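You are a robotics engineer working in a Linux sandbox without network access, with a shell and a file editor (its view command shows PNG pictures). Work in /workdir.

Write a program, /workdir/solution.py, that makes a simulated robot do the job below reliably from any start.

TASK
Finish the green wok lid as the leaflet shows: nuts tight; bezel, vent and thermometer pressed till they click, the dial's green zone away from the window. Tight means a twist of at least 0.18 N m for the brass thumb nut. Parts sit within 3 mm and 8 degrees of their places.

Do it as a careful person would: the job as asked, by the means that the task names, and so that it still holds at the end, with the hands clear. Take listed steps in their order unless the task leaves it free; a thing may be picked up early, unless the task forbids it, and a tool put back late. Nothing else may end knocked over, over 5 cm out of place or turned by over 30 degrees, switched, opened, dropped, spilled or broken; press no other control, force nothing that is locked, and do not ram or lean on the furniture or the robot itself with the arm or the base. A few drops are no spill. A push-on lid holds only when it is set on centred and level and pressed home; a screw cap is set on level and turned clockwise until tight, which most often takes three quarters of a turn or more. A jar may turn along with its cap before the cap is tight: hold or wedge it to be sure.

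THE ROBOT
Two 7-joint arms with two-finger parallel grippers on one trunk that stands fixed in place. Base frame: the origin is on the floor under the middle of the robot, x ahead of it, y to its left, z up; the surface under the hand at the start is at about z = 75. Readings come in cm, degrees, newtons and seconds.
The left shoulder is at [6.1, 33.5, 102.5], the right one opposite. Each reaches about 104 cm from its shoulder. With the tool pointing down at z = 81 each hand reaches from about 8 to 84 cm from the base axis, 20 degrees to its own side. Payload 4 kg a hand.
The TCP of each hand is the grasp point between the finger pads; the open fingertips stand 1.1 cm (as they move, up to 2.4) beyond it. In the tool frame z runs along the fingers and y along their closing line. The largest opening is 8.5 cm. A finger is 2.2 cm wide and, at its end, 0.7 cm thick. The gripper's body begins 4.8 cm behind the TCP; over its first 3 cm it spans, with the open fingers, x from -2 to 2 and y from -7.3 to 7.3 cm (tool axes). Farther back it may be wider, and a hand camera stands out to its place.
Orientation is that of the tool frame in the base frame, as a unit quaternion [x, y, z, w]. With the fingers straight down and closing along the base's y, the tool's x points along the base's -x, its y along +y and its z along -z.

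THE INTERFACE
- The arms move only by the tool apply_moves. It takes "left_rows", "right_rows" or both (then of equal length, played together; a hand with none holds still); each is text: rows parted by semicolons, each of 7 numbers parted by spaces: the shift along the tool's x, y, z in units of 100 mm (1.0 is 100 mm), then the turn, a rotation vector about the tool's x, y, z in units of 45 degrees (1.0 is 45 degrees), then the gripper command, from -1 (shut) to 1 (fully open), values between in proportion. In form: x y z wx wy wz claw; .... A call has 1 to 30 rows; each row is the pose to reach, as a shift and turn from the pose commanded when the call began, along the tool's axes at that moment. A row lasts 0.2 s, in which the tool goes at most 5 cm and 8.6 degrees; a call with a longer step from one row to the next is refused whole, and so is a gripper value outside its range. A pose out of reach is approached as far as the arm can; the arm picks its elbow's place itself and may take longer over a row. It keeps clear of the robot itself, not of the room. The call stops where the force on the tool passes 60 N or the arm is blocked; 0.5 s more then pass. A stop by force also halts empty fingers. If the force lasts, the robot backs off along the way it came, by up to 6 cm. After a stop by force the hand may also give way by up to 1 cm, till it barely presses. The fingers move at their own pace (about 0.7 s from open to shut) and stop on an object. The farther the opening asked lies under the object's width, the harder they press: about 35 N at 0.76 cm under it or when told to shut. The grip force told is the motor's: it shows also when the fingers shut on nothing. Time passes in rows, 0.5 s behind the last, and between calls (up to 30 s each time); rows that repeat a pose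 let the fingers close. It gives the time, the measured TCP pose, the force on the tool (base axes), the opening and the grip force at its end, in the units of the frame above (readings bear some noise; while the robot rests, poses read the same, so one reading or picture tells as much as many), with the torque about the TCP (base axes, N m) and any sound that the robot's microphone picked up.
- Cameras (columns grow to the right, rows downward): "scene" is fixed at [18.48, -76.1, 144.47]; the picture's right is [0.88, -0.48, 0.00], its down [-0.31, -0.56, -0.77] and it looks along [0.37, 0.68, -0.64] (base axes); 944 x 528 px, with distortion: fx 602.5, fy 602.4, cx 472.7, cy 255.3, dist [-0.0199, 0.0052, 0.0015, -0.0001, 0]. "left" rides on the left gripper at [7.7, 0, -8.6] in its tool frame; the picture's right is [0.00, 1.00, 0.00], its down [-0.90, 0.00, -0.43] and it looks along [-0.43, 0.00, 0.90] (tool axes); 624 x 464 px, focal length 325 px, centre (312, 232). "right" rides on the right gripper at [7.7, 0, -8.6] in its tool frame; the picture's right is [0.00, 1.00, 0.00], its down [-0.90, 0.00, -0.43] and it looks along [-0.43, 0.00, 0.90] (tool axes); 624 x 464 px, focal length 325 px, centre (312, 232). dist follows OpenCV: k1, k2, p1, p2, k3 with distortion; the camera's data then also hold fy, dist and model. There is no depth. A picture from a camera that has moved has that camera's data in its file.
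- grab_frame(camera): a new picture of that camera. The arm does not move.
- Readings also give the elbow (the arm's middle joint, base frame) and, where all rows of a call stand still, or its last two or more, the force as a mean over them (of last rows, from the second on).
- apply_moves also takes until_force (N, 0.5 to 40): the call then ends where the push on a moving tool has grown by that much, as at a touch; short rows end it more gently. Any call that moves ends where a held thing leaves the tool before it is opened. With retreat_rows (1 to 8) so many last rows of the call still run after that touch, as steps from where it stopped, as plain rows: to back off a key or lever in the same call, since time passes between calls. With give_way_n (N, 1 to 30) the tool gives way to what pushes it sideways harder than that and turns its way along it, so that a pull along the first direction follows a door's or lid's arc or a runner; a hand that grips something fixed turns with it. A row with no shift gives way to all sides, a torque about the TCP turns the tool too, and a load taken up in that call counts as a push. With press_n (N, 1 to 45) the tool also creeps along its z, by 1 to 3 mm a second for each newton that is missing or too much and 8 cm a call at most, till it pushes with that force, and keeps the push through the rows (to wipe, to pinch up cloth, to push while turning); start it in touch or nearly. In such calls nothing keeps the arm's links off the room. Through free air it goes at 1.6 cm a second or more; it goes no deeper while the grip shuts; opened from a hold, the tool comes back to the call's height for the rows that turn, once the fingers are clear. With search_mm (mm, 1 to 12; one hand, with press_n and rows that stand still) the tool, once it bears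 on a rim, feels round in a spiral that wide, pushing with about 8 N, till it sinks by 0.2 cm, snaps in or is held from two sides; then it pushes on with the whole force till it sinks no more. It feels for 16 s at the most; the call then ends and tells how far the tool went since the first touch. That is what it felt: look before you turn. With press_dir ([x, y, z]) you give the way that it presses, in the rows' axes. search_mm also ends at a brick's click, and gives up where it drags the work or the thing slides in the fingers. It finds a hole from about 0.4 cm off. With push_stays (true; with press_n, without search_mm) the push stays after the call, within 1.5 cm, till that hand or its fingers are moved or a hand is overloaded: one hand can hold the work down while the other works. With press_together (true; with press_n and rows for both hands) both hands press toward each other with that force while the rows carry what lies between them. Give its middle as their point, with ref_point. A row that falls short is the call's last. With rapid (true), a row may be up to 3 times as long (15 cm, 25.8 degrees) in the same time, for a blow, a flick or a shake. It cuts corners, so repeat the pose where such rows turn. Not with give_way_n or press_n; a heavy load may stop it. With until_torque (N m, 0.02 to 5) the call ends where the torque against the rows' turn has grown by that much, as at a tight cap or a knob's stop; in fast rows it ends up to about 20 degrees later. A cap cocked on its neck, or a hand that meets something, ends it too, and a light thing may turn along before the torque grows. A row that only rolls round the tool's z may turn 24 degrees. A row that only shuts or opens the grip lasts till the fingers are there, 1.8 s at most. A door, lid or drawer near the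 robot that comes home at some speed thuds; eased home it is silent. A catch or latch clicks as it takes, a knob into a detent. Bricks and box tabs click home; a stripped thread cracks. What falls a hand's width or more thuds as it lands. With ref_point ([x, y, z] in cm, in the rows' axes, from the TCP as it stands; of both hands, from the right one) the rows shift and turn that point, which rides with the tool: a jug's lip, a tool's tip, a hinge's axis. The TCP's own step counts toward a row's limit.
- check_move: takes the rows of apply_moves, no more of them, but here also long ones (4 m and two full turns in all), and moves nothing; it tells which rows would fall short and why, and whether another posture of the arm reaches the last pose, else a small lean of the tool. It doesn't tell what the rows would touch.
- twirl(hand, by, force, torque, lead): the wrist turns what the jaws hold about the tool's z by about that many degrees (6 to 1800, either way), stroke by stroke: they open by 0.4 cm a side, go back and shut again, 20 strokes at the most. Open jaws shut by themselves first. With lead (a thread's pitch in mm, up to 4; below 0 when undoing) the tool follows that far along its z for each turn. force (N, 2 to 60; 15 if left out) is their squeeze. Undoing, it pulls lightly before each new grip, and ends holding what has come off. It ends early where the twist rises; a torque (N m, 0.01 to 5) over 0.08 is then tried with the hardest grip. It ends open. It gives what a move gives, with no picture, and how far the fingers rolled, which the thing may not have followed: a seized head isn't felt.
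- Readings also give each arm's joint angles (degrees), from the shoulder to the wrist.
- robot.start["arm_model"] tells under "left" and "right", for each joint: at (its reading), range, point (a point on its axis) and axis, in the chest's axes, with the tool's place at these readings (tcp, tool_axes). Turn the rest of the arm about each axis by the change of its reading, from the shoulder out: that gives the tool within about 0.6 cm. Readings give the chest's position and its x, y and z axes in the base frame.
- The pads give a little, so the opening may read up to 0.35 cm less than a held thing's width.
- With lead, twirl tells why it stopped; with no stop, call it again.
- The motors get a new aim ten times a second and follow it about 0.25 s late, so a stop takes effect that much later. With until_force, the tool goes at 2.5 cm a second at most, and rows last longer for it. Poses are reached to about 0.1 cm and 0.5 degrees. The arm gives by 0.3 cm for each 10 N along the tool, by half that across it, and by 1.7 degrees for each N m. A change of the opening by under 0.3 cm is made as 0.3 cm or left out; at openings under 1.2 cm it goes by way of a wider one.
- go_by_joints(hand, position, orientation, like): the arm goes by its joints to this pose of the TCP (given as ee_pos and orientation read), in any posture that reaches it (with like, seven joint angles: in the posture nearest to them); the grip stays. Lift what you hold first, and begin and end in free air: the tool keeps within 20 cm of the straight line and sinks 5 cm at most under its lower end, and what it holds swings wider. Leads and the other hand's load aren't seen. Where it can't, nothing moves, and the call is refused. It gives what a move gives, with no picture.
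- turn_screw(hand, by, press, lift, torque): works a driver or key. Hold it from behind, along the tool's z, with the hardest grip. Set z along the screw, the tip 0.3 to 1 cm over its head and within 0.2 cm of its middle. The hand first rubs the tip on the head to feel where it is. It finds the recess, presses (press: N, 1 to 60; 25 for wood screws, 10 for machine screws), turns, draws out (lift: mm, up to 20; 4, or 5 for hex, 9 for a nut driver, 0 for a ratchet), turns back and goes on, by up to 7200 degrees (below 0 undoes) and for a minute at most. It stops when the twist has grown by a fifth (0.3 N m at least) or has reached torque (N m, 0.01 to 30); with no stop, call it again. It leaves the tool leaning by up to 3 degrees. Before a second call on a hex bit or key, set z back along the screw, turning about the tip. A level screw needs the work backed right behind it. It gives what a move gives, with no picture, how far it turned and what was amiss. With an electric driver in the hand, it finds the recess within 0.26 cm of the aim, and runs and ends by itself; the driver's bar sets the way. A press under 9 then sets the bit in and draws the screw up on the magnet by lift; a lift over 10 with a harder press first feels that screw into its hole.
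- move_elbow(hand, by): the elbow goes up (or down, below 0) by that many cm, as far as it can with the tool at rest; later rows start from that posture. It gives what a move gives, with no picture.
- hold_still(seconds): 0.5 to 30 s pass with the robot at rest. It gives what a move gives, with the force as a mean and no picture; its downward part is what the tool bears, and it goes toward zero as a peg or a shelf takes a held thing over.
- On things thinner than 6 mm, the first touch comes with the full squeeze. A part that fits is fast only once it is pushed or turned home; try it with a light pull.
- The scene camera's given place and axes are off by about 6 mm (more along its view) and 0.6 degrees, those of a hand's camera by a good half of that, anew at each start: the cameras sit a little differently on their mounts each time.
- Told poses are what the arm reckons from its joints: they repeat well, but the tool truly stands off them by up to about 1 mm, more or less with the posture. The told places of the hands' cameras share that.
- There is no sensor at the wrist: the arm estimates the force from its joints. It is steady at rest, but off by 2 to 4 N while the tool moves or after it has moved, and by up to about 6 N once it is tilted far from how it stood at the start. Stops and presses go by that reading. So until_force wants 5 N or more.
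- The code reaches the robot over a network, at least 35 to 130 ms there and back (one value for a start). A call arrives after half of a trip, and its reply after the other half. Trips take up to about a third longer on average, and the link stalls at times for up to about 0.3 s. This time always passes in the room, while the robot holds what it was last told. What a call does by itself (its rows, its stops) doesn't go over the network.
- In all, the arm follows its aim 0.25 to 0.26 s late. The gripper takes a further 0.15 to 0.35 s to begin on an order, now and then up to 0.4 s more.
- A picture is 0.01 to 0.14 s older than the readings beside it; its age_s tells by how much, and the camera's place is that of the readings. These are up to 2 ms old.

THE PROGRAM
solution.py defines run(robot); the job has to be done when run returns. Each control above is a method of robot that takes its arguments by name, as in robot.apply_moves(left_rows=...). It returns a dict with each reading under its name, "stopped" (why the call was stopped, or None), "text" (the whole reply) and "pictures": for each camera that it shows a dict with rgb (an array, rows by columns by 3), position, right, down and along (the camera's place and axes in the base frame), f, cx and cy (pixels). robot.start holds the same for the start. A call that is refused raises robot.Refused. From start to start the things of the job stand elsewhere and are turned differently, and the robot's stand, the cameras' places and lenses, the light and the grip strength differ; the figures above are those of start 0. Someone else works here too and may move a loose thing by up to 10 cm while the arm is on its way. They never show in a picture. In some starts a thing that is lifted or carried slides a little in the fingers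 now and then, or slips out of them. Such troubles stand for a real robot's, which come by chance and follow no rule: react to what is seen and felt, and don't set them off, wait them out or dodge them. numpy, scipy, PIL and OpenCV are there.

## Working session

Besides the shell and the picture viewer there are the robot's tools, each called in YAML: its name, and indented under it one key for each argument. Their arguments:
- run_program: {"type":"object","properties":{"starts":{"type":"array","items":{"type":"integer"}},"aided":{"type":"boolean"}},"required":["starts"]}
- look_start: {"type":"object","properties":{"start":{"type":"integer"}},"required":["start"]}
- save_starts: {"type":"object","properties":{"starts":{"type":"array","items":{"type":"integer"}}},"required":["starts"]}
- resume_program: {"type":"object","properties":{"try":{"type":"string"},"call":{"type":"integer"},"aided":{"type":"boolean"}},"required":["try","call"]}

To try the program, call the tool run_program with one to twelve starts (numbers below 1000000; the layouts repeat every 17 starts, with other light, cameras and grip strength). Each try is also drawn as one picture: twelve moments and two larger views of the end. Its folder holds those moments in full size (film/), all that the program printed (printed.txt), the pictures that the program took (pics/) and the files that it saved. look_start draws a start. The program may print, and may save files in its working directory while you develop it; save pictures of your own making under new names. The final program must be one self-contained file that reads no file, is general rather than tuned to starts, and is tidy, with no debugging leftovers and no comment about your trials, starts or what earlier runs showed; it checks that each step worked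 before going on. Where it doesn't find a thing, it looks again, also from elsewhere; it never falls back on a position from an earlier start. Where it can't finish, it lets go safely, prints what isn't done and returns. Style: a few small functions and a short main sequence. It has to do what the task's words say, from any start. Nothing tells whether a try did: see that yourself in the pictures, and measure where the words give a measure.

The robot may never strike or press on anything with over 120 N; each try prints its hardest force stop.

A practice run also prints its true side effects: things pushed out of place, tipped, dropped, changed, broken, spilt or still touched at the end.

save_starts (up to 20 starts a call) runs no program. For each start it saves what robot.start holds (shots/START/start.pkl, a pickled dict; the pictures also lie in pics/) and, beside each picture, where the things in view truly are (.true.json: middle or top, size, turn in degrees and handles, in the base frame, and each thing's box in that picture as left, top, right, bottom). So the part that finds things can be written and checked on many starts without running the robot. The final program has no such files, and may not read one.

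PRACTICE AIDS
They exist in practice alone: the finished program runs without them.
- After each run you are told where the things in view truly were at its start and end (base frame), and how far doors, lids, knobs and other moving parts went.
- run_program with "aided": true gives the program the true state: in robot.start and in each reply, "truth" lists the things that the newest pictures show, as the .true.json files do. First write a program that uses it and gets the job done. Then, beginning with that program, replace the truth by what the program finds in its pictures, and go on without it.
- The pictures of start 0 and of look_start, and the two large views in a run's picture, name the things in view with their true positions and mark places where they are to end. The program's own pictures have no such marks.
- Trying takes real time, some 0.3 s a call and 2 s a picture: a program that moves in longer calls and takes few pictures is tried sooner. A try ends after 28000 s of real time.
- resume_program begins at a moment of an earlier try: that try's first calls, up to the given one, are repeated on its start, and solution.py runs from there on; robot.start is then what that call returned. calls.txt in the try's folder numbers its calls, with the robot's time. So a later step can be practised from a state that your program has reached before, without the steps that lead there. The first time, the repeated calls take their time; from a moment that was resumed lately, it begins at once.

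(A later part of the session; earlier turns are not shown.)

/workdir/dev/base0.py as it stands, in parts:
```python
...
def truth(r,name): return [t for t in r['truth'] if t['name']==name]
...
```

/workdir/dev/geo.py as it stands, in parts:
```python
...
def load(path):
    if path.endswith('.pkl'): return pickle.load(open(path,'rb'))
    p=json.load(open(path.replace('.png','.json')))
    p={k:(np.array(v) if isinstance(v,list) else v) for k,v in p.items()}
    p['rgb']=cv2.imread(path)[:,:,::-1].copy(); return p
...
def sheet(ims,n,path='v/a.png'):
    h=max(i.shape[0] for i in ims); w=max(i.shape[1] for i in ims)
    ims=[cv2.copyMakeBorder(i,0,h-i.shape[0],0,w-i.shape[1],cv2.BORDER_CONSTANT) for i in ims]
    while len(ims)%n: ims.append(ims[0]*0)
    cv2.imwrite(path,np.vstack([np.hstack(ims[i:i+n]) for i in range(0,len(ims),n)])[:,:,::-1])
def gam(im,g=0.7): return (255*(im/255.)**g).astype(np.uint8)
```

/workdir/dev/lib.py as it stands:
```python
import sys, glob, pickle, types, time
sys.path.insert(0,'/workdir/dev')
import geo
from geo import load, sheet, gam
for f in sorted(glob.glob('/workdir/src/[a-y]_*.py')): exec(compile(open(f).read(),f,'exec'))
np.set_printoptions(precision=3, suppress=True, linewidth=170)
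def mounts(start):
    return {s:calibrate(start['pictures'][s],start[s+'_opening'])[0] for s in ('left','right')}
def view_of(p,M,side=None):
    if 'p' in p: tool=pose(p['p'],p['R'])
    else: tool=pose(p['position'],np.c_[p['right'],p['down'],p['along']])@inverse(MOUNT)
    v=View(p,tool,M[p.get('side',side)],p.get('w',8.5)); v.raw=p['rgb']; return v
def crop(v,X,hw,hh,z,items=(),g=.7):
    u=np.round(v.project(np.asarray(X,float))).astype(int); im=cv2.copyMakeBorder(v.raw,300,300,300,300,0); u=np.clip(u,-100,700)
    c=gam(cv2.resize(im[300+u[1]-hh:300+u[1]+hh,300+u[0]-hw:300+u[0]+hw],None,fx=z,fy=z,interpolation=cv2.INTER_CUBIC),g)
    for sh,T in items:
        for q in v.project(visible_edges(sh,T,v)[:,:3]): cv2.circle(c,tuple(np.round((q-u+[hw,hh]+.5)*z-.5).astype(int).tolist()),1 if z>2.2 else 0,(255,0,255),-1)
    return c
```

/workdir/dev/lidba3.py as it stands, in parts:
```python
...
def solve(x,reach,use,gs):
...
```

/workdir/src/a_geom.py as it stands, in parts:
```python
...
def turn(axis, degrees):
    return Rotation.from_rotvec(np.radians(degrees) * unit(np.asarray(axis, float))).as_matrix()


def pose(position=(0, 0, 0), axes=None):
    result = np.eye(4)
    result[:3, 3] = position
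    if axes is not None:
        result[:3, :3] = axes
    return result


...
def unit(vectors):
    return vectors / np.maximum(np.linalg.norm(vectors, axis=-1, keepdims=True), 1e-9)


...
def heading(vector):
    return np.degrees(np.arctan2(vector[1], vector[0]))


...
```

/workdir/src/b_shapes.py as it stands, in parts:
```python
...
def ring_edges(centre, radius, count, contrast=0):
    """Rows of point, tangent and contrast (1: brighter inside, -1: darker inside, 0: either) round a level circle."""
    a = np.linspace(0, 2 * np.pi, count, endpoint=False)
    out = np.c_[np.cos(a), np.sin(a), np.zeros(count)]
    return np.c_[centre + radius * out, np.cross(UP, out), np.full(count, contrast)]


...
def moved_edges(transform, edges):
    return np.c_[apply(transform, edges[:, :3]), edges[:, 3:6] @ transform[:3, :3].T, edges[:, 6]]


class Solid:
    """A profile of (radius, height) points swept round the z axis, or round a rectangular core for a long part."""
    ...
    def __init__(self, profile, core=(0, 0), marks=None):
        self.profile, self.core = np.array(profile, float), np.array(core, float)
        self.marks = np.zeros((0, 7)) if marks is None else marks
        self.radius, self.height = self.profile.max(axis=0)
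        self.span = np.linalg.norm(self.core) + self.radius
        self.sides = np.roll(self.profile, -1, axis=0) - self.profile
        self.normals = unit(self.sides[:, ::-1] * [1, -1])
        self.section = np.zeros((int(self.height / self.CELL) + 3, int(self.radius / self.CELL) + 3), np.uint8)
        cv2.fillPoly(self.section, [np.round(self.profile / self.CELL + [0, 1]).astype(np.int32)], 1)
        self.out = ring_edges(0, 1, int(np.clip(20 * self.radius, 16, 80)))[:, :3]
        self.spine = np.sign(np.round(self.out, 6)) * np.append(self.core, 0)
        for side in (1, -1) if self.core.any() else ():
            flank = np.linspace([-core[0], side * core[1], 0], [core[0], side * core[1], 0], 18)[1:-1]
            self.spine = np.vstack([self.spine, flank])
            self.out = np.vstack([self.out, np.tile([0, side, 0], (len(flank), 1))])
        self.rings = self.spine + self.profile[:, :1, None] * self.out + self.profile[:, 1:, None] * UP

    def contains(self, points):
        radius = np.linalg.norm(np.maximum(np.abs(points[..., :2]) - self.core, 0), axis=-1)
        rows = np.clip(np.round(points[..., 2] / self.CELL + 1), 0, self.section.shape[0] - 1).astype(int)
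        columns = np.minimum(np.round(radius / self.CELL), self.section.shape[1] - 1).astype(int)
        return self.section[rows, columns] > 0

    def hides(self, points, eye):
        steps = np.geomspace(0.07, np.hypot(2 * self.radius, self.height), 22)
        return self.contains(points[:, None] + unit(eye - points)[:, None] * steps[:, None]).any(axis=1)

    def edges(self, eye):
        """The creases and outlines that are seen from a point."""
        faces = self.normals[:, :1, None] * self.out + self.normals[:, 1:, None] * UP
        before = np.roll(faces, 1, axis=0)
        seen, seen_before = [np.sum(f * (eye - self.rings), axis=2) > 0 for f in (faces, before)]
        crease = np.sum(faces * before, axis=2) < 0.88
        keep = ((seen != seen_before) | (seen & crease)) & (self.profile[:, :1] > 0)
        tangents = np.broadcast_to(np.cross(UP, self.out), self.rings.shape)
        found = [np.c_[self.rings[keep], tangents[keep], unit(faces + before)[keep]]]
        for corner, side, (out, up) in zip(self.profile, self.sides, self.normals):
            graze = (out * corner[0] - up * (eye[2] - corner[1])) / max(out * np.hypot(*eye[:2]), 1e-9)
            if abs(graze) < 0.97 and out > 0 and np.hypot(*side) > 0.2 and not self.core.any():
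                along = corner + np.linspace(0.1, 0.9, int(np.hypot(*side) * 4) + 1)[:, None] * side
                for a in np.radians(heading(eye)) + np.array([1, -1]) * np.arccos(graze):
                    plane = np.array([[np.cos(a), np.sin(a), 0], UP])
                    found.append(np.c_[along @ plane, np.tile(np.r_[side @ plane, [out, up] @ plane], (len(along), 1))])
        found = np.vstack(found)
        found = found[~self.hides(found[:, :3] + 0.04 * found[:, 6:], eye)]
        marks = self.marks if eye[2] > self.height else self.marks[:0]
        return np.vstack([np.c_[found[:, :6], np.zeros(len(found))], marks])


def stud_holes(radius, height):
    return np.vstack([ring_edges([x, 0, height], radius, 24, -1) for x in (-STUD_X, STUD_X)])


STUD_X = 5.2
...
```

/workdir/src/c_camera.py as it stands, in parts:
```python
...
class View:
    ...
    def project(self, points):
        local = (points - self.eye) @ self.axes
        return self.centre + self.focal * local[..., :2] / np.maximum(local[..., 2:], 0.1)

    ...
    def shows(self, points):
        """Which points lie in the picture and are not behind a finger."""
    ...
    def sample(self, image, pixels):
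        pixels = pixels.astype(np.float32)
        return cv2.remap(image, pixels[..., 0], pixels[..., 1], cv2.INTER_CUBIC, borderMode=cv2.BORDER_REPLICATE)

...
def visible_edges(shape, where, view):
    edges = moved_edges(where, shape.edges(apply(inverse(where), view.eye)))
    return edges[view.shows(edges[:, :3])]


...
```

View /workdir/v/a.png

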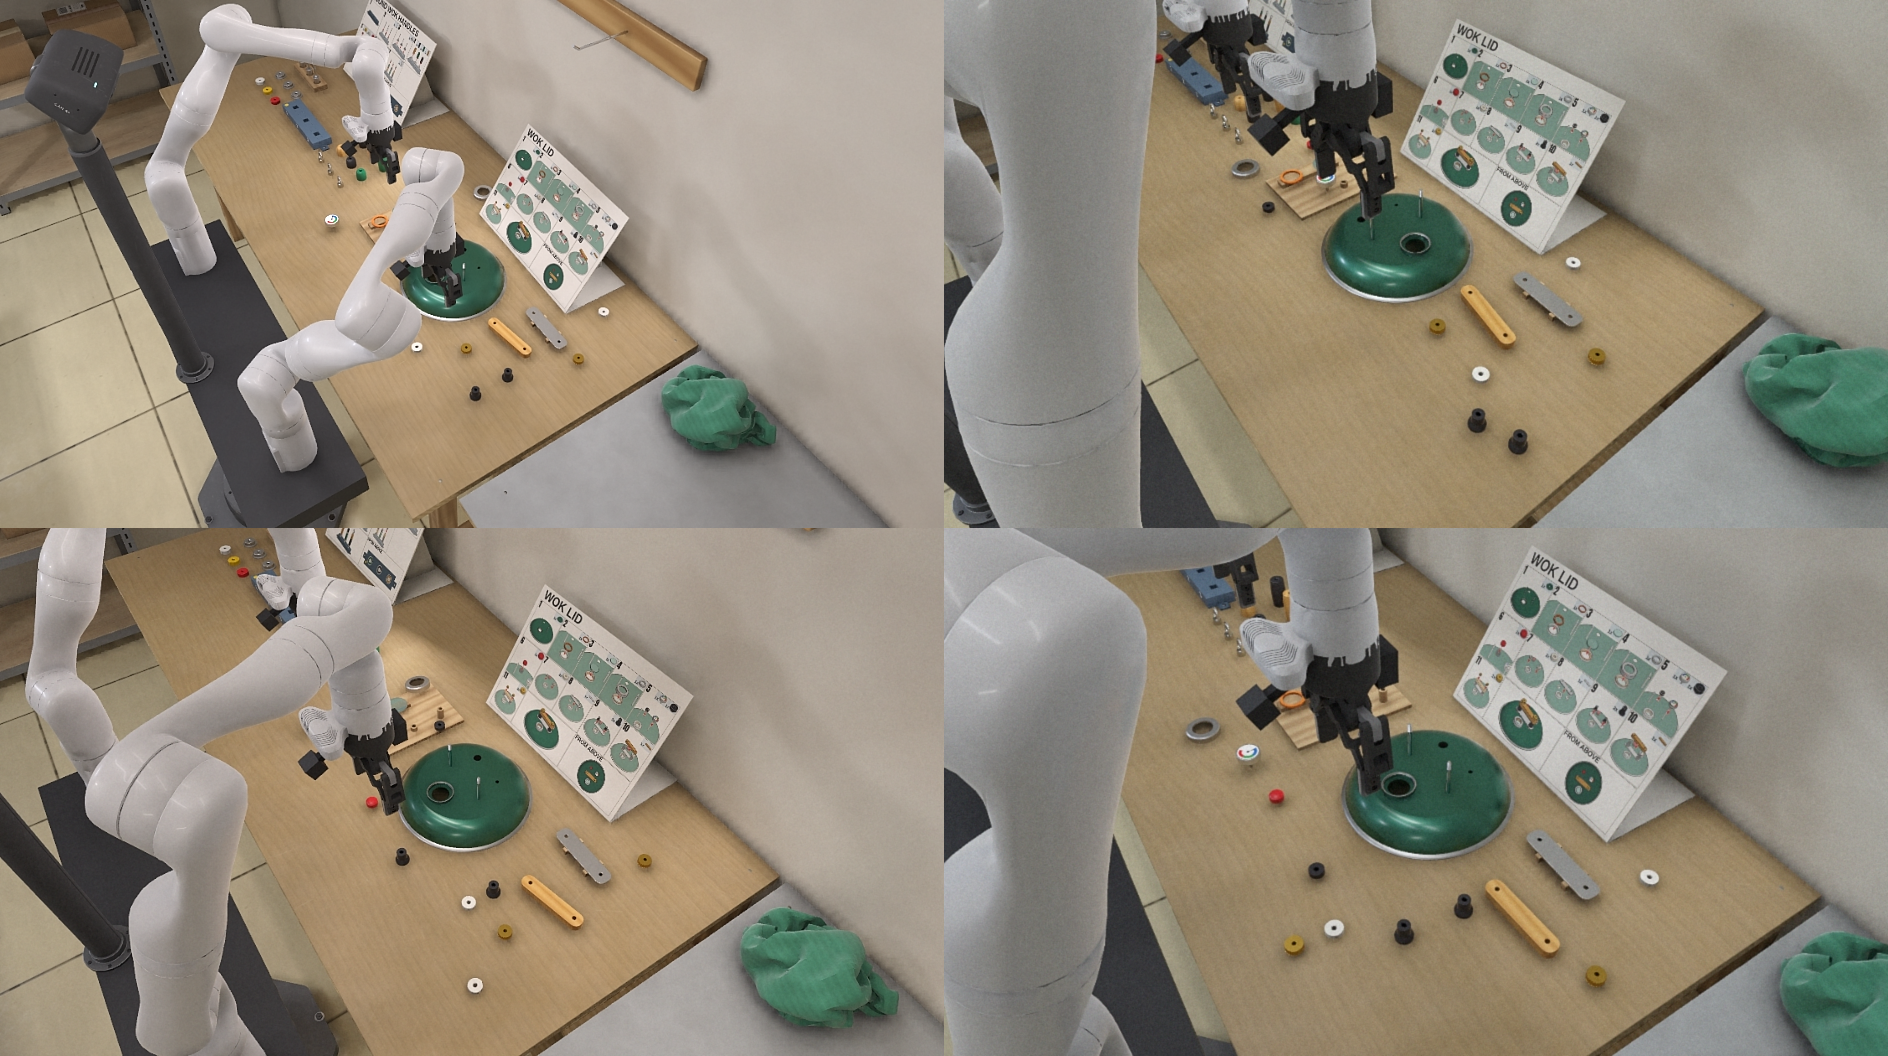

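```bash
cd /workdir && python3 - <<'E'
import re
s=open('src/b_shapes.py').read()
old=s[s.index("    def hides(self, points, eye):"):s.index("    def edges(self, eye):")]
new='''    def hides(self, points, eye):
        rays = unit(eye - points) + 1e-9
        half = self.core + self.radius
        near, far = np.sort([(np.r_[-half, 0] - points) / rays, (np.r_[half, self.height] - points) / rays], axis=0)
        enter, leave = np.maximum(near.max(axis=1), 0.07), far.min(axis=1)
        hidden = enter < leave
        steps = enter[hidden, None] + (leave - enter)[hidden, None] * np.linspace(0, 1, 24) ** 1.5
        hidden[hidden] = self.contains(points[hidden, None] + rays[hidden, None] * steps[..., None]).any(axis=1)
        return hidden

'''
s=s.replace(old,new)
old=s[s.index("        for side in (1, -1) if self.core.any() else ():"):s.index("        self.rings =")]
new='''        for out in (1, 0, 0), (0, 1, 0), (-1, 0, 0), (0, -1, 0):
            flank = np.cross(UP, out) * np.append(self.core, 0)
            flank = np.linspace(-flank, flank, int(3 * np.linalg.norm(flank)) + 2)[1:-1] + out * np.append(self.core, 0)
            self.spine, self.out = np.vstack([self.spine, flank]), np.vstack([self.out, np.tile(out, (len(flank), 1))])
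'''
s=s.replace(old,new)
s=s.replace('''def stud_holes(''','''class Group:
    """Solids that stand together, each as a pair of shape and place."""

    def __init__(self, *members):
        self.members = [(solid, pose(place)) for solid, place in members]

    def hides(self, points, eye):
        return np.any([solid.hides(points - at[:3, 3], eye - at[:3, 3]) for solid, at in self.members], axis=0)

    def edges(self, eye):
        found = [moved_edges(at, solid.edges(eye - at[:3, 3])) for solid, at in self.members]
        owner = np.repeat(np.arange(len(found)), [len(edges) for edges in found])
        found = np.vstack(found)
        hidden = [solid.hides(found[:, :3] + 0.03 * UP - at[:3, 3], eye - at[:3, 3]) & (owner != index)
                  for index, (solid, at) in enumerate(self.members)]
        return found[~np.any(hidden, axis=0)]


def block(length, width, height, corner=0.02):
    return Solid([(0, 0), (corner, 0), (corner, height), (0, height)], (length / 2 - corner, width / 2 - corner))


def tube(inner, outer, height):
    return Solid([(inner, 0), (outer, 0), (outer, height), (inner, height)])


def stud_holes(''')
s+='''LID_TOP, STUD_TOP = 4.5, 11.0
WINDOW, VENT, DIAL_HOLE = (0, -5.6), (-4, 5.8), (3.6, 5.6)
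DOME = Solid([(0, 0), (13.85, 0), (13.85, 0.4), (13.1, 0.5), (12.6, 2.2), (11.3, 3.7), (9.47, 4.5), (0, 4.5)], marks=np.vstack([
    ring_edges([*VENT, LID_TOP], 0.8, 28, -1), ring_edges([*DIAL_HOLE, LID_TOP], 0.35, 16, -1),
    ring_edges([*WINDOW, LID_TOP], 1.78, 36)]))
COLLAR = tube(2.48, 2.66, 0.7)
STUD = Solid([(0, 0), (0.3, 0), (0.3, 6.38), (0.2, 6.5), (0, 6.5)])
LID = Group((DOME, (0, 0, 0)), (COLLAR, (*WINDOW, LID_TOP)), *[(STUD, (x, 0, LID_TOP)) for x in (-STUD_X, STUD_X)])
'''
open('src/b_shapes.py','w').write(s)
E
cat > /tmp/l.py <<'E'
import sys; sys.path.insert(0,'/workdir/dev')
from lib import *
import os
print(sorted(os.listdir('runs/005_start3')))
M=pickle.load(open('dev/mounts.pkl','rb')); print(M.keys())
st=load('shots/3/start.pkl'); M=mounts(st)
ims=[]
for f in sorted(glob.glob('runs/005_start3/lid_*.pkl'))[:6]:
    v=view_of(load(f),M,'right')
    T,met=fit(LID,pose([69.6,-7.7,75],turn(UP,-89)),[v],[.3,.3,.2,.4,.4,1],(6,4,3,2,2))
    print(f,T[:3,3],heading(T[:3,0]),T[:3,2],met)
    im=gam(v.raw.copy(),.6)
    for q in v.project(visible_edges(LID,T,v)[:,:3]): im[int(round(q[1])),int(round(q[0]))]=(255,0,255)
    ims.append(im)
sheet(ims,3)
E
python3 /tmp/l.py
```

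```text
['calls.txt', 'film', 'film.png', 'fing_left0.pkl', 'fing_left2.4.pkl', 'fing_left3.4.pkl', 'fing_left4.6.pkl', 'fing_left6.pkl', 'fing_left8.5.pkl', 'fing_right0.pkl', 'fing_right2.4.pkl', 'fing_right3.4.pkl', 'fing_right4.6.pkl', 'fing_right6.pkl', 'fing_right8.5.pkl', 'lid_left0.pkl', 'lid_left1.pkl', 'lid_left2.pkl', 'lid_left3.pkl', 'lid_left4.pkl', 'lid_left5.pkl', 'lid_left6.pkl', 'lid_right0.pkl', 'lid_right1.pkl', 'lid_right2.pkl', 'lid_right3.pkl', 'lid_right4.pkl', 'lid_right5.pkl', 'lid_right6.pkl', 'lid_right7.pkl', 'lid_right8.pkl', 'pics', 'printed.txt', 'solution.py']Traceback (most recent call last):
  File "/tmp/l.py", line 5, in <module>
    M=pickle.load(open('dev/mounts.pkl','rb')); print(M.keys())
                                                      ^^^^^^
AttributeError: 'numpy.ndarray' object has no attribute 'keys'
```

View /workdir/v/a.png

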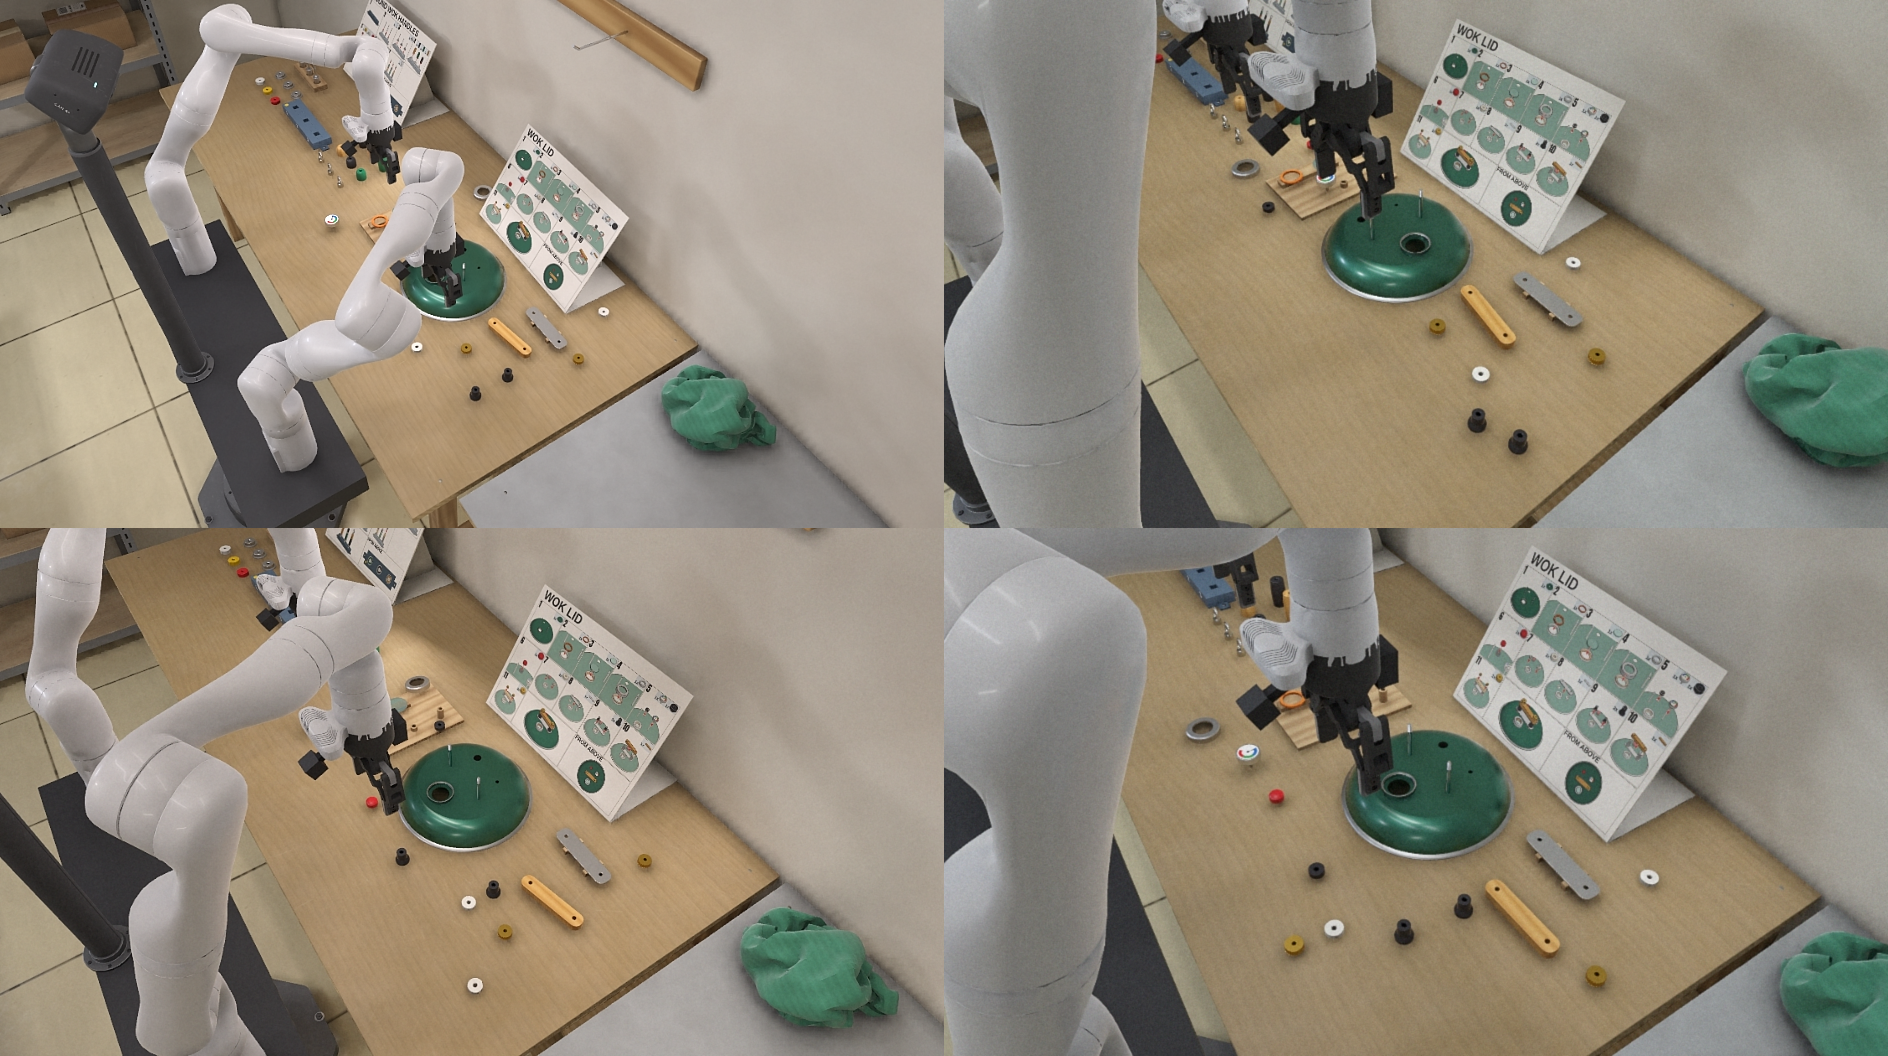

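```bash
cd /workdir && cat > /tmp/l.py <<'E'
import sys; sys.path.insert(0,'/workdir/dev')
from lib import *
st=load('shots/3/start.pkl'); M=mounts(st)
ims=[]
for f in sorted(glob.glob('runs/005_start3/lid_*.pkl')):
    v=view_of(load(f),M,'right')
    T,met=fit(LID,pose([69.6,-7.7,75],turn(UP,-89)),[v],[.3,.3,.2,.4,.4,1],(6,4,3,2,2))
    print(f[-12:],T[:3,3],'%.2f'%heading(T[:3,0]),T[:3,2],'%.2f'%met,v.eye)
    im=gam(v.raw.copy(),.6)
    for q in v.project(visible_edges(LID,T,v)[:,:3]): im[int(round(q[1])),int(round(q[0]))]=(255,0,255)
    ims.append(im)
sheet([cv2.resize(i,None,fx=1.4,fy=1.4,interpolation=cv2.INTER_LINEAR) for i in ims[8:12]],2)
E
python3 /tmp/l.py
```

```text
id_left0.pkl [69.45  -7.847 75.033] -89.61 [ 0.01  -0.001  1.   ] 0.59 [56.407 -9.126 99.192]
id_left1.pkl [69.545 -7.765 74.978] -89.56 [ 0.004 -0.003  1.   ] 0.58 [ 59.141 -10.509 100.716]
id_left2.pkl [69.526 -7.812 74.98 ] -89.43 [ 0.004 -0.     1.   ] 0.57 [ 59.312 -10.725 100.744]
id_left3.pkl [69.514 -7.764 75.028] -89.45 [-0.001 -0.     1.   ] 0.55 [ 60.477  -2.218 101.449]
id_left4.pkl [69.566 -7.773 75.024] -89.46 [-0.001  0.002  1.   ] 0.63 [ 66.439  -5.815 113.101]
id_left5.pkl [69.536 -7.75  74.992] -89.51 [ 0.001 -0.003  1.   ] 0.66 [ 67.119  -8.757 103.137]
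id_left6.pkl [69.578 -7.714 74.995] -89.54 [-0.002 -0.008  1.   ] 0.67 [ 69.177  -4.24  102.526]
d_right0.pkl [69.518 -7.66  74.969] -89.55 [0.003 0.002 1.   ] 0.59 [57.598 -3.413 98.817]
d_right1.pkl [69.526 -7.607 74.997] -89.40 [ 0.002 -0.004  1.   ] 0.68 [ 67.973  -2.569 101.924]
d_right2.pkl [69.528 -7.661 75.026] -89.45 [0.002 0.002 1.   ] 0.68 [ 69.254 -10.369 102.389]
d_right3.pkl [69.573 -7.616 75.055] -89.36 [ 0.002 -0.003  1.   ] 0.68 [ 67.272  -9.121 102.545]
d_right4.pkl [69.517 -7.658 75.017] -89.44 [ 0.003 -0.002  1.   ] 0.61 [ 60.081 -11.879 100.719]
d_right5.pkl [69.508 -7.595 75.067] -89.45 [0.002 0.003 1.   ] 0.61 [ 66.18   -9.511 112.344]
d_right6.pkl [69.539 -7.614 75.007] -89.52 [ 0.001 -0.003  1.   ] 0.66 [ 67.123  -6.817 102.456]
d_right7.pkl [69.573 -7.605 74.968] -89.40 [-0.     0.001  1.   ] 0.70 [ 71.203 -12.83  102.003]
d_right8.pkl [69.617 -7.665 75.009] -89.49 [0.    0.002 1.   ] 0.61 [ 63.327 -18.734  98.794]
```

View /workdir/v/a.png

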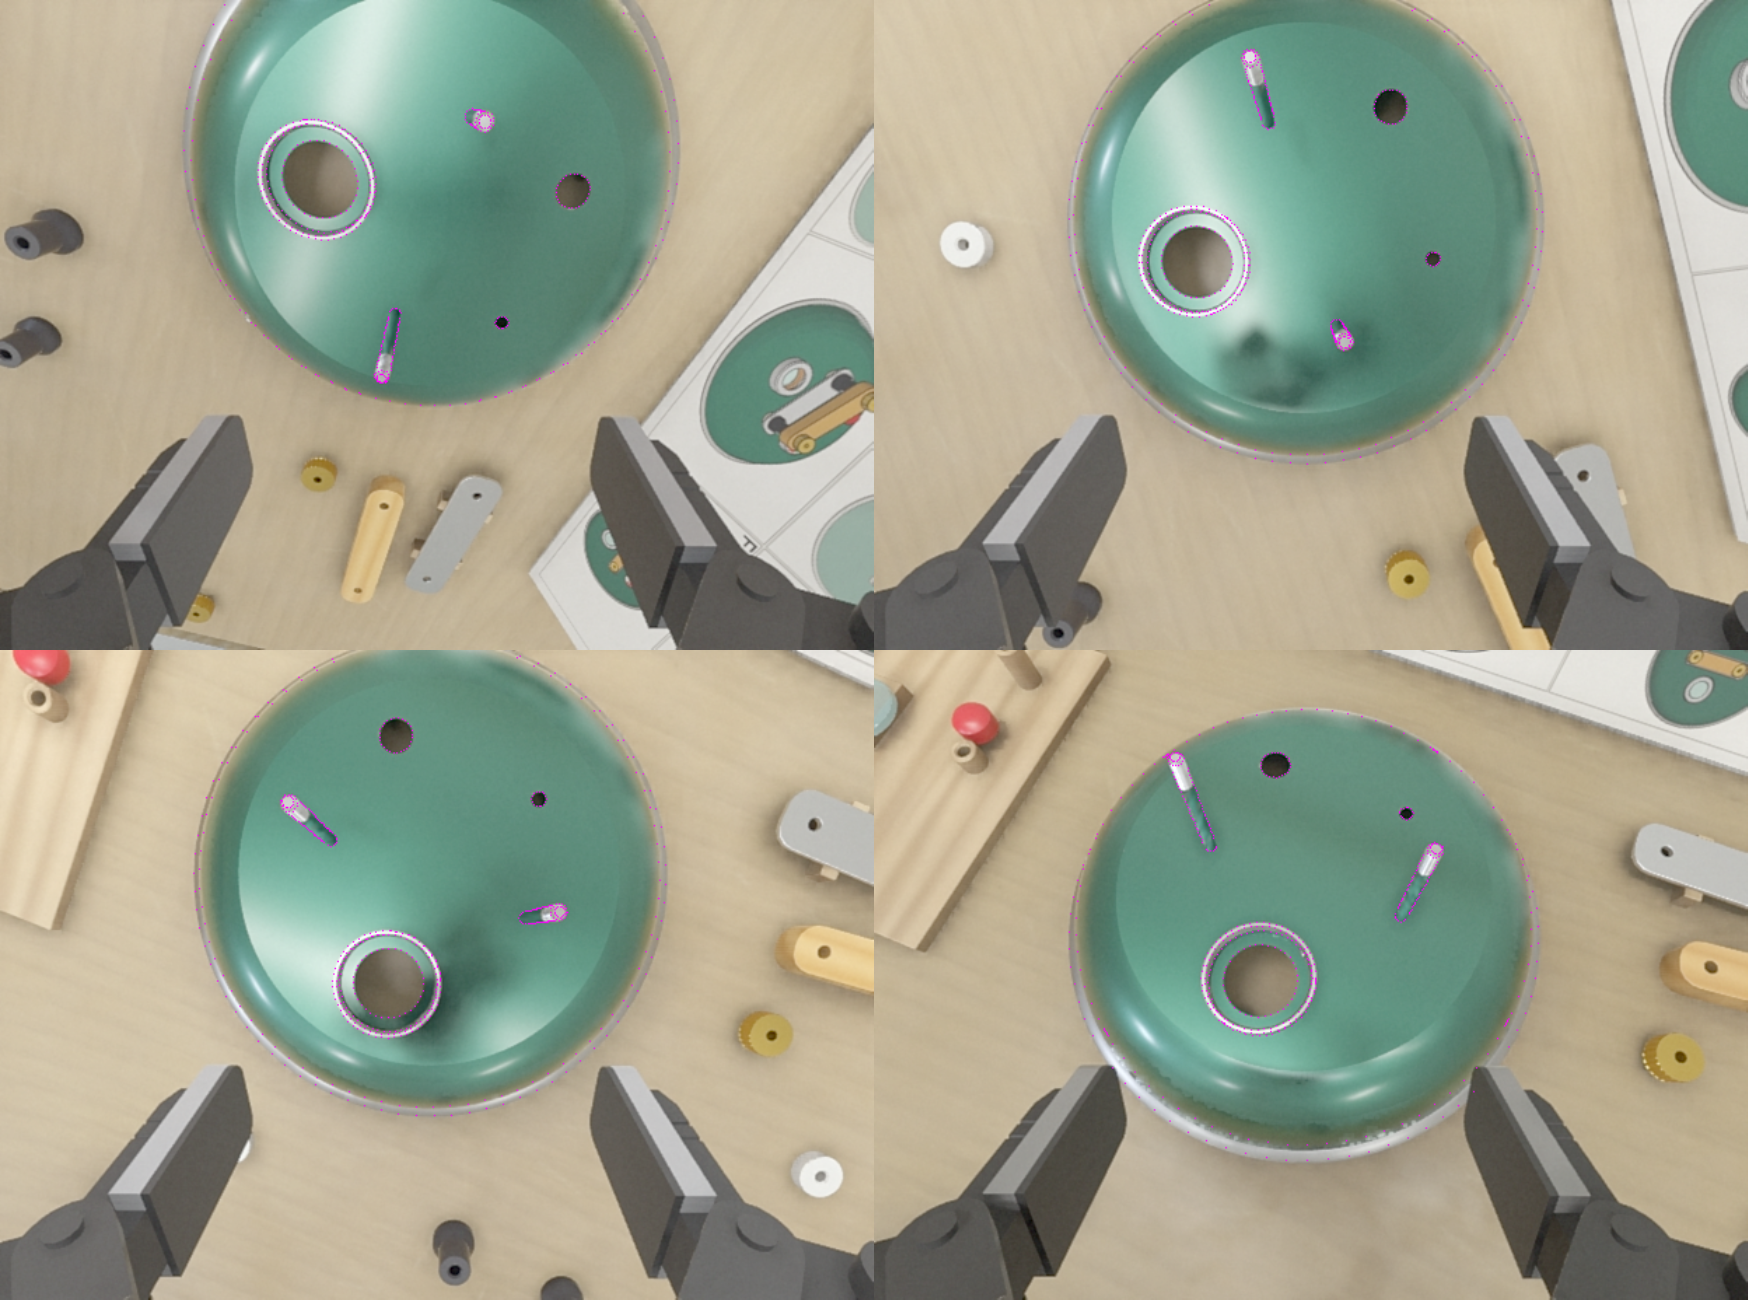

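```bash
cd /workdir && cat > /tmp/l.py <<'E'
import sys; sys.path.insert(0,'/workdir/dev')
from lib import *
def ortho(v,x0,y0,w,h,z,res=28):
    # rows: -x ; cols: -y
    X,Y=np.meshgrid(x0+w-np.arange(int(w*res))/res,y0+h-np.arange(int(h*res))/res,indexing='ij')
    im=gam(np.clip(v.sample(v.raw,v.project(np.dstack([X,Y,X*0+z]))),0,255),.8)
    for x in range(x0,x0+w,1):
        for y in range(y0,y0+h,1):
            cv2.circle(im,(int((y0+h-y)*res),int((x0+w-x)*res)),2 if x%5==0 and y%5==0 else 1,(0,0,255),-1)
    for x in range(x0,x0+w):
        if x%5==0: cv2.putText(im,str(x),(0,int((x0+w-x)*res)),0,.5,(0,0,0))
    for y in range(y0,y0+h):
        if y%5==0: cv2.putText(im,str(y),(int((y0+h-y)*res),12),0,.5,(0,0,0))
    return im
M=mounts(load('shots/0/start.pkl'))
v=view_of(load('runs/004_start0/board_t.pkl'),M,'left'); print(v.eye)
ims=[ortho(v,51,9,26,20,z) for z in (75.8,76.8)]
M=mounts(load('runs/006_start17/start.pkl'))
v=view_of(load('runs/006_start17/survey_left2.pkl'),M); print(v.eye)
ims.append(ortho(v,51,9,26,20,75.8))
for f in glob.glob('runs/006_start17/*shield.pkl'):
    v=view_of(load(f),M); print(v.eye); ims.append(ortho(v,68,-41,16,20,76.2))
sheet(ims,3)
E
python3 /tmp/l.py
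```

```text
[63.746 19.046 97.502]
[ 71.381   9.758 111.973]
[ 78.085 -32.203  92.696]
[ 74.821 -31.577 100.826]
```

View /workdir/v/a.png

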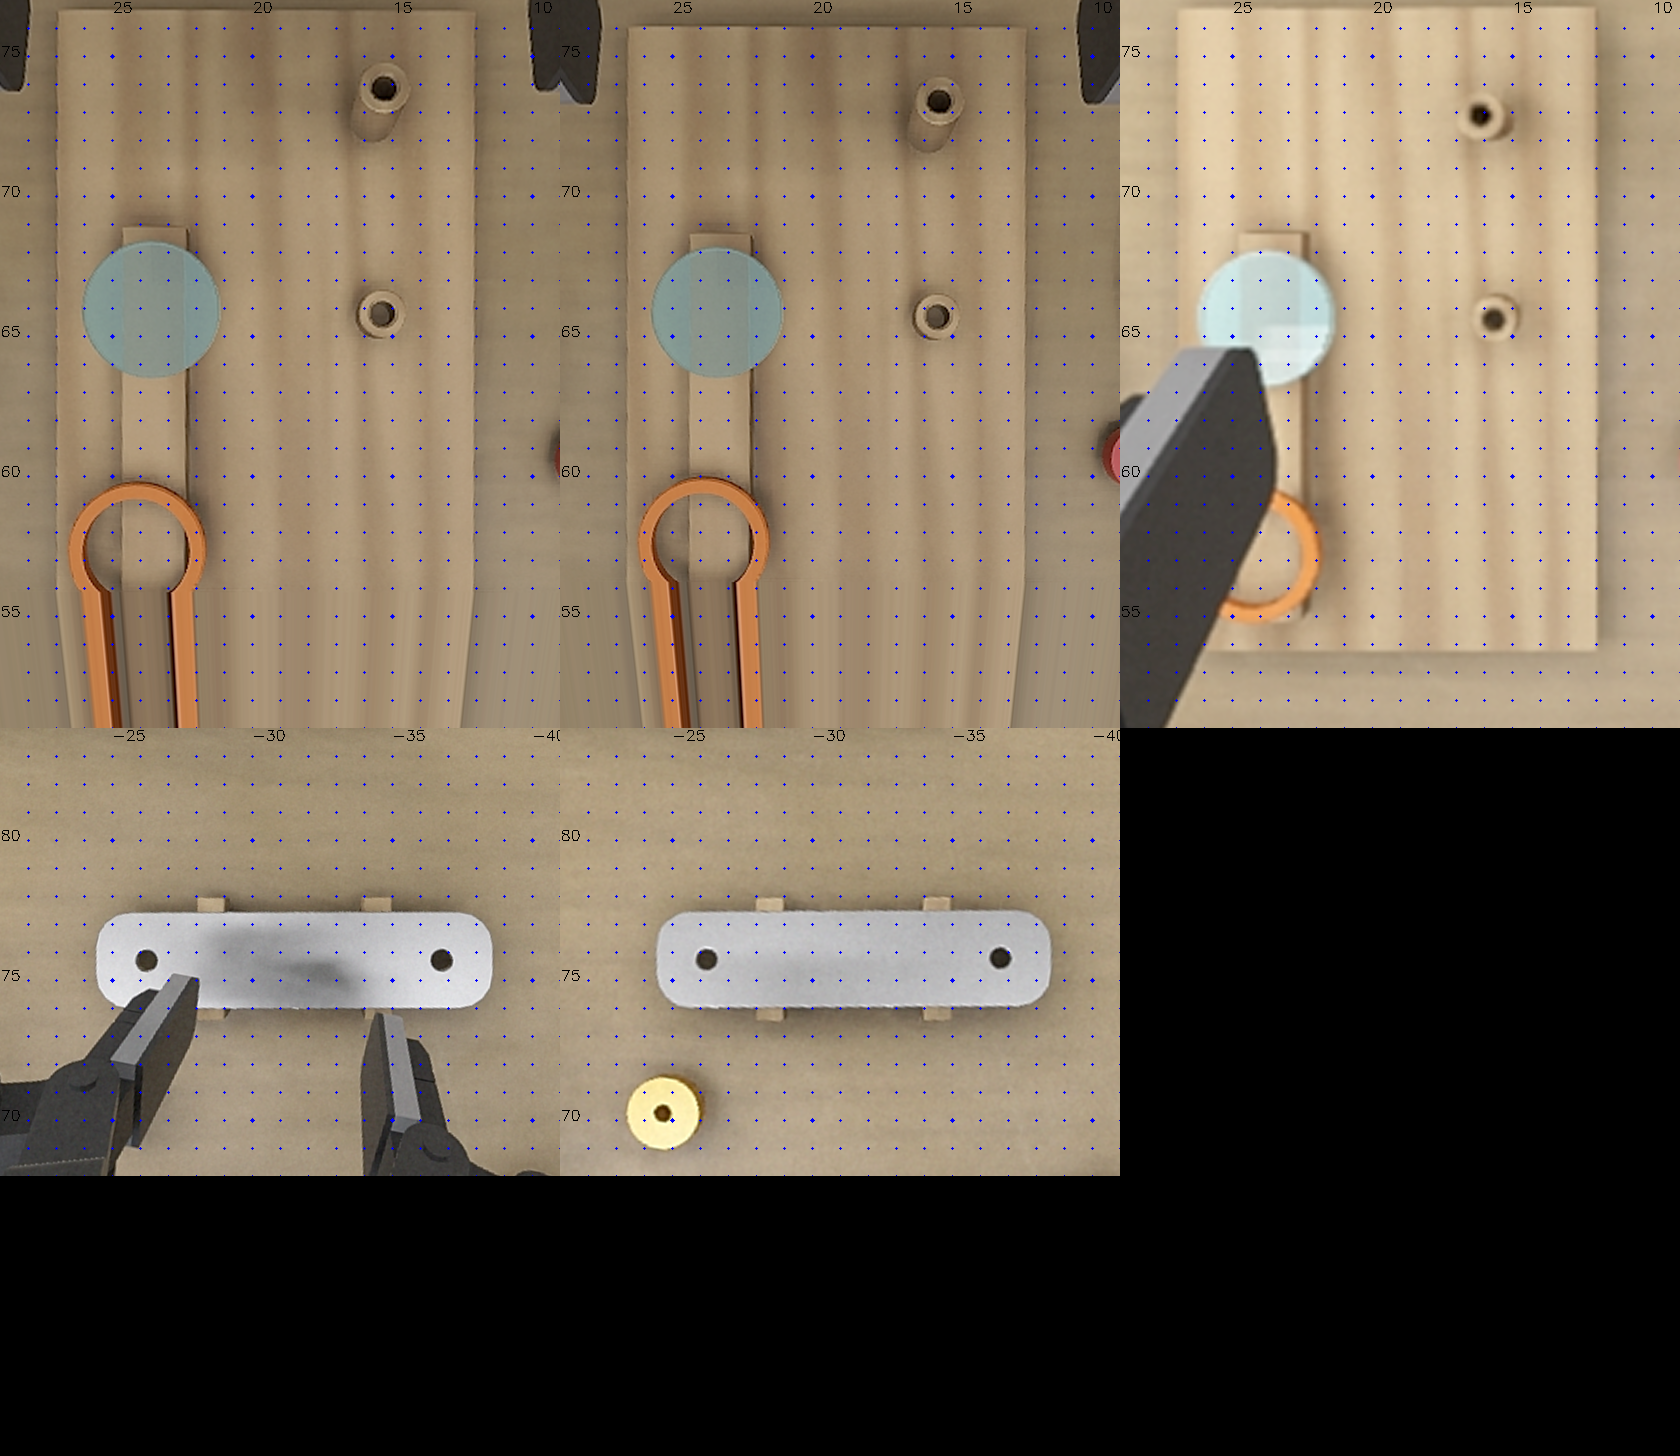

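```bash
cd /workdir && cat > /tmp/l.py <<'E'
import sys; sys.path.insert(0,'/workdir/dev')
from lib import *
ims=[]
sh=SHAPES['thermometer']
for s in (17,19,23,24,25,27,29,30):
    M=mounts(load(f'runs/006_start{s}/start.pkl'))
    t=[t for t in load(f'runs/006_start{s}/truth.pkl') if 'thermo' in t['name']][0]
    T=pose(np.array(t['centre'])-[0,0,1.8])
    c=[]
    for f in glob.glob(f'runs/006_start{s}/*_left*.pkl'):
        v=view_of(load(f),M)
        if v.shows(T[None,:3,3]+[0,0,2]).all():
            d=v.eye-T[:3,3]; c.append((np.hypot(*d[:2])/np.linalg.norm(d)**2*np.hypot(*d[:2])/np.linalg.norm(d),v,np.linalg.norm(d)))
    c.sort(key=lambda x:-x[0])
    v=c[0][1]; ims.append(crop(v,T[:3,3]+[0,0,2],45,45,4,[],.8))
    v=view_of(load(glob.glob(f'runs/006_start{s}/near*thermo*.pkl')[0]),M); ims.append(crop(v,T[:3,3]+[0,0,3],60,60,3,[(sh,T)],.8))
    print(s,t['centre'],t['foot_top_z'])
sheet(ims,4)
E
python3 /tmp/l.py
```

```text
17 [45.1, 8.2, 76.8] [75.0, 78.6]
19 [62.4, 26.9, 77.6] [75.8, 79.4]
23 [74.6, 42.3, 76.8] [75.0, 78.6]
24 [68.7, 8.7, 76.8] [75.0, 78.6]
25 [85.0, 15.3, 76.8] [75.0, 78.6]
27 [80.2, 24.7, 76.8] [75.0, 78.6]
29 [62.2, 26.2, 77.6] [75.8, 79.4]
30 [38.2, 14.6, 76.8] [75.0, 78.6]
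```

View /workdir/v/a.png

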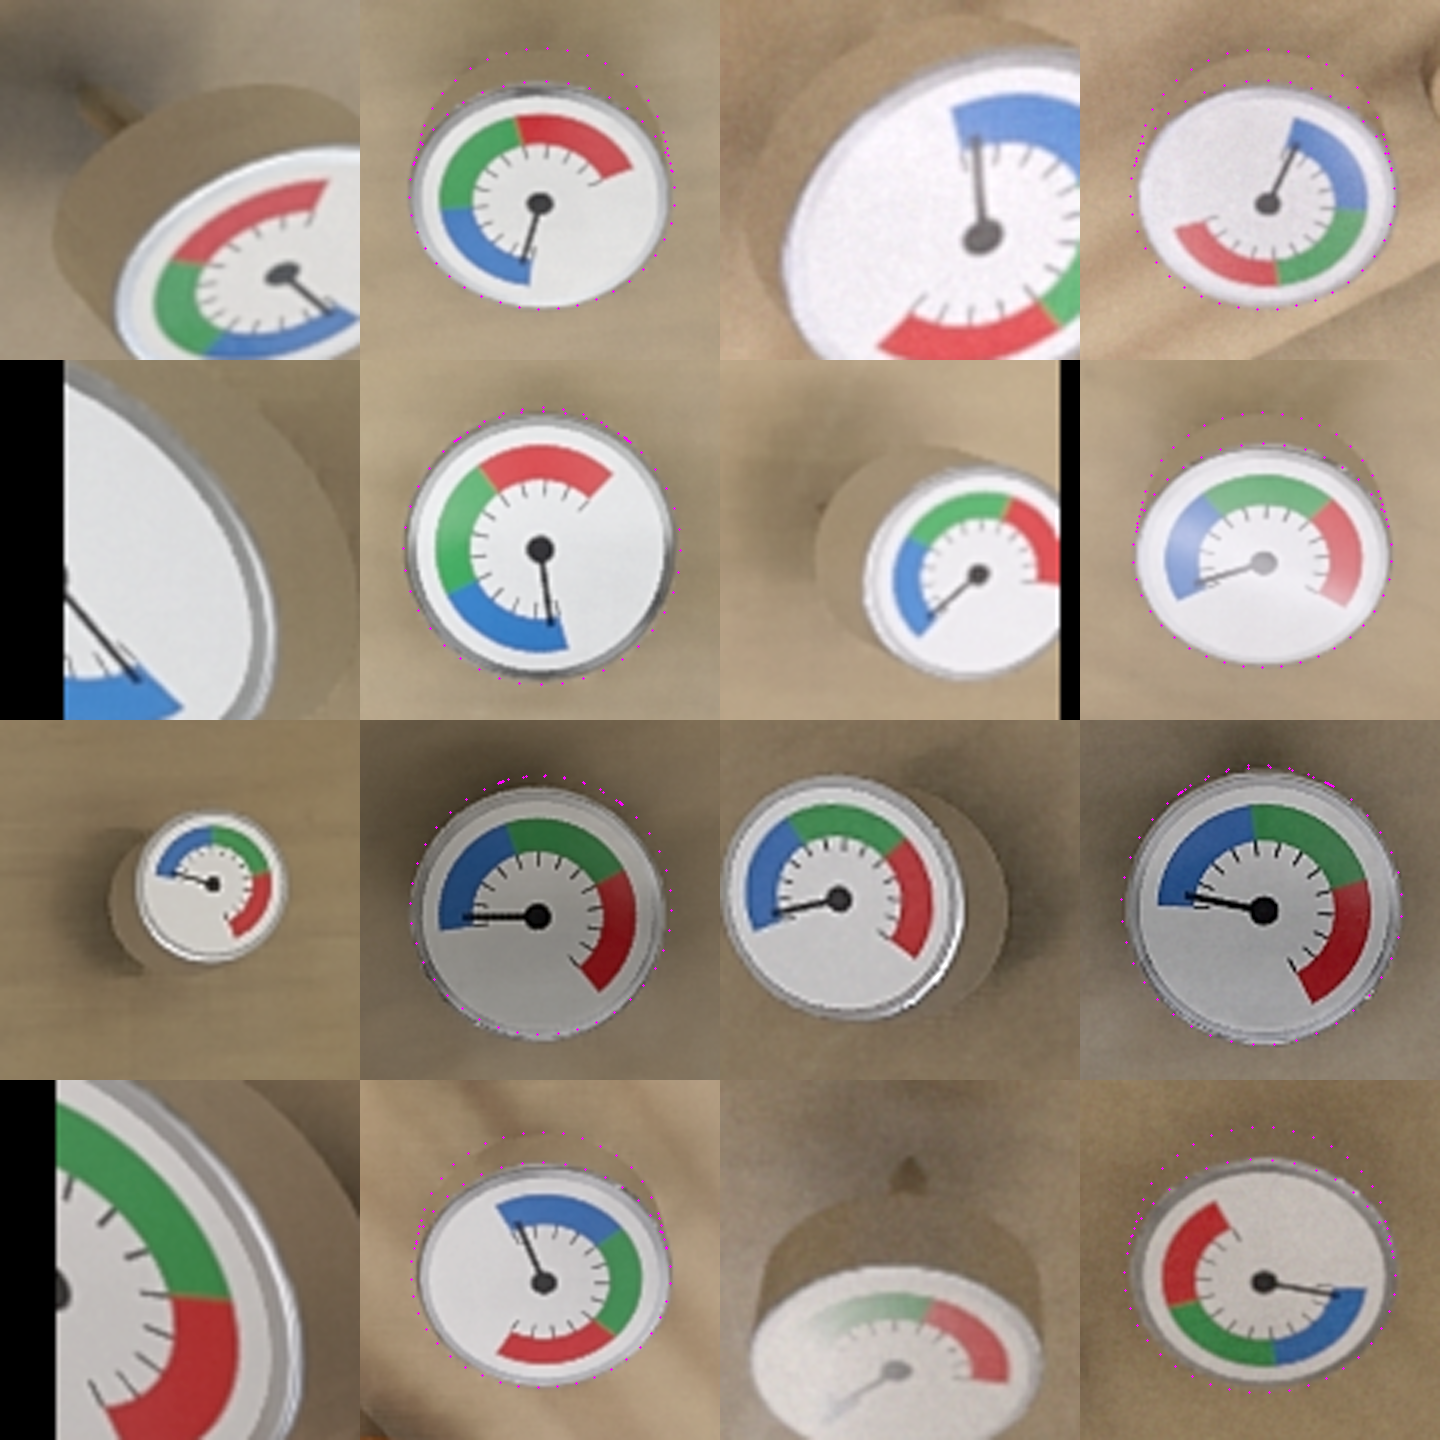

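```bash
cd /workdir && cat > /tmp/l.py <<'E'
import sys; sys.path.insert(0,'/workdir/dev')
from lib import *
from scipy.optimize import least_squares
ims=[]
for s in (17,19,23,24,25,27,29,30):
    M=mounts(load(f'runs/006_start{s}/start.pkl'))
    t=[t for t in load(f'runs/006_start{s}/truth.pkl') if 'thermo' in t['name']][0]
    top=np.array(t['centre'])+[0,0,1.8]
    A=np.zeros((3,3));b=np.zeros(3);n=0
    for f in glob.glob(f'runs/006_start{s}/*_left*.pkl'):
        v=view_of(load(f),M)
        if not v.shows(top+np.array([[0,0,0],[1,0,0],[0,1,0],[-1,0,0],[0,-1,0]])).all(): continue
        hub=Solid([(0,0),(.01,0),(.01,.01),(0,.01)],marks=ring_edges([0,0,0.01],.2,20,-1))
        T,met=fit(hub,pose(top),[v],[.3,.3,.001,.001,.001,.001],(4,3,2,2))
        if met<.5: continue
        d=unit(T[:3,3]-v.eye); P=(np.eye(3)-np.outer(d,d))/np.linalg.norm(T[:3,3]-v.eye); A+=P;b+=P@v.eye;n+=1
    X=np.linalg.solve(A,b); print(s,n,X-top,t['yaw'])
    v=view_of(load(glob.glob(f'runs/006_start{s}/near*thermo*.pkl')[0]),M)
    T,met=fit(hub,pose(top),[v],[.3,.3,.001,.001,.001,.001],(4,3,2,2))
    a,r=np.meshgrid(np.radians(np.arange(0,360,.5)+t['yaw']),np.arange(0,2.3,.01))
    im=v.sample(v.raw,v.project(T[:3,3]+np.dstack([r*np.cos(a),r*np.sin(a),0*r]))).copy()
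    for k in range(0,720,20):
        for j in range(0,230,10): cv2.circle(im,(k,j),1 if j%50==0 and k%60==0 else 0,(0,0,0),-1)
    ims.append(im)
sheet(ims,2)
E
python3 /tmp/l.py
```

```text
17 3 [0.032 0.036 0.02 ] -43.0Traceback (most recent call last):
  File "/tmp/l.py", line 17, in <module>
    X=np.linalg.solve(A,b); print(s,n,X-top,t['yaw'])
    r = gufunc(a, b, signature=signature)
    raise LinAlgError("Singular matrix")
numpy.linalg.LinAlgError: Singular matrix
```

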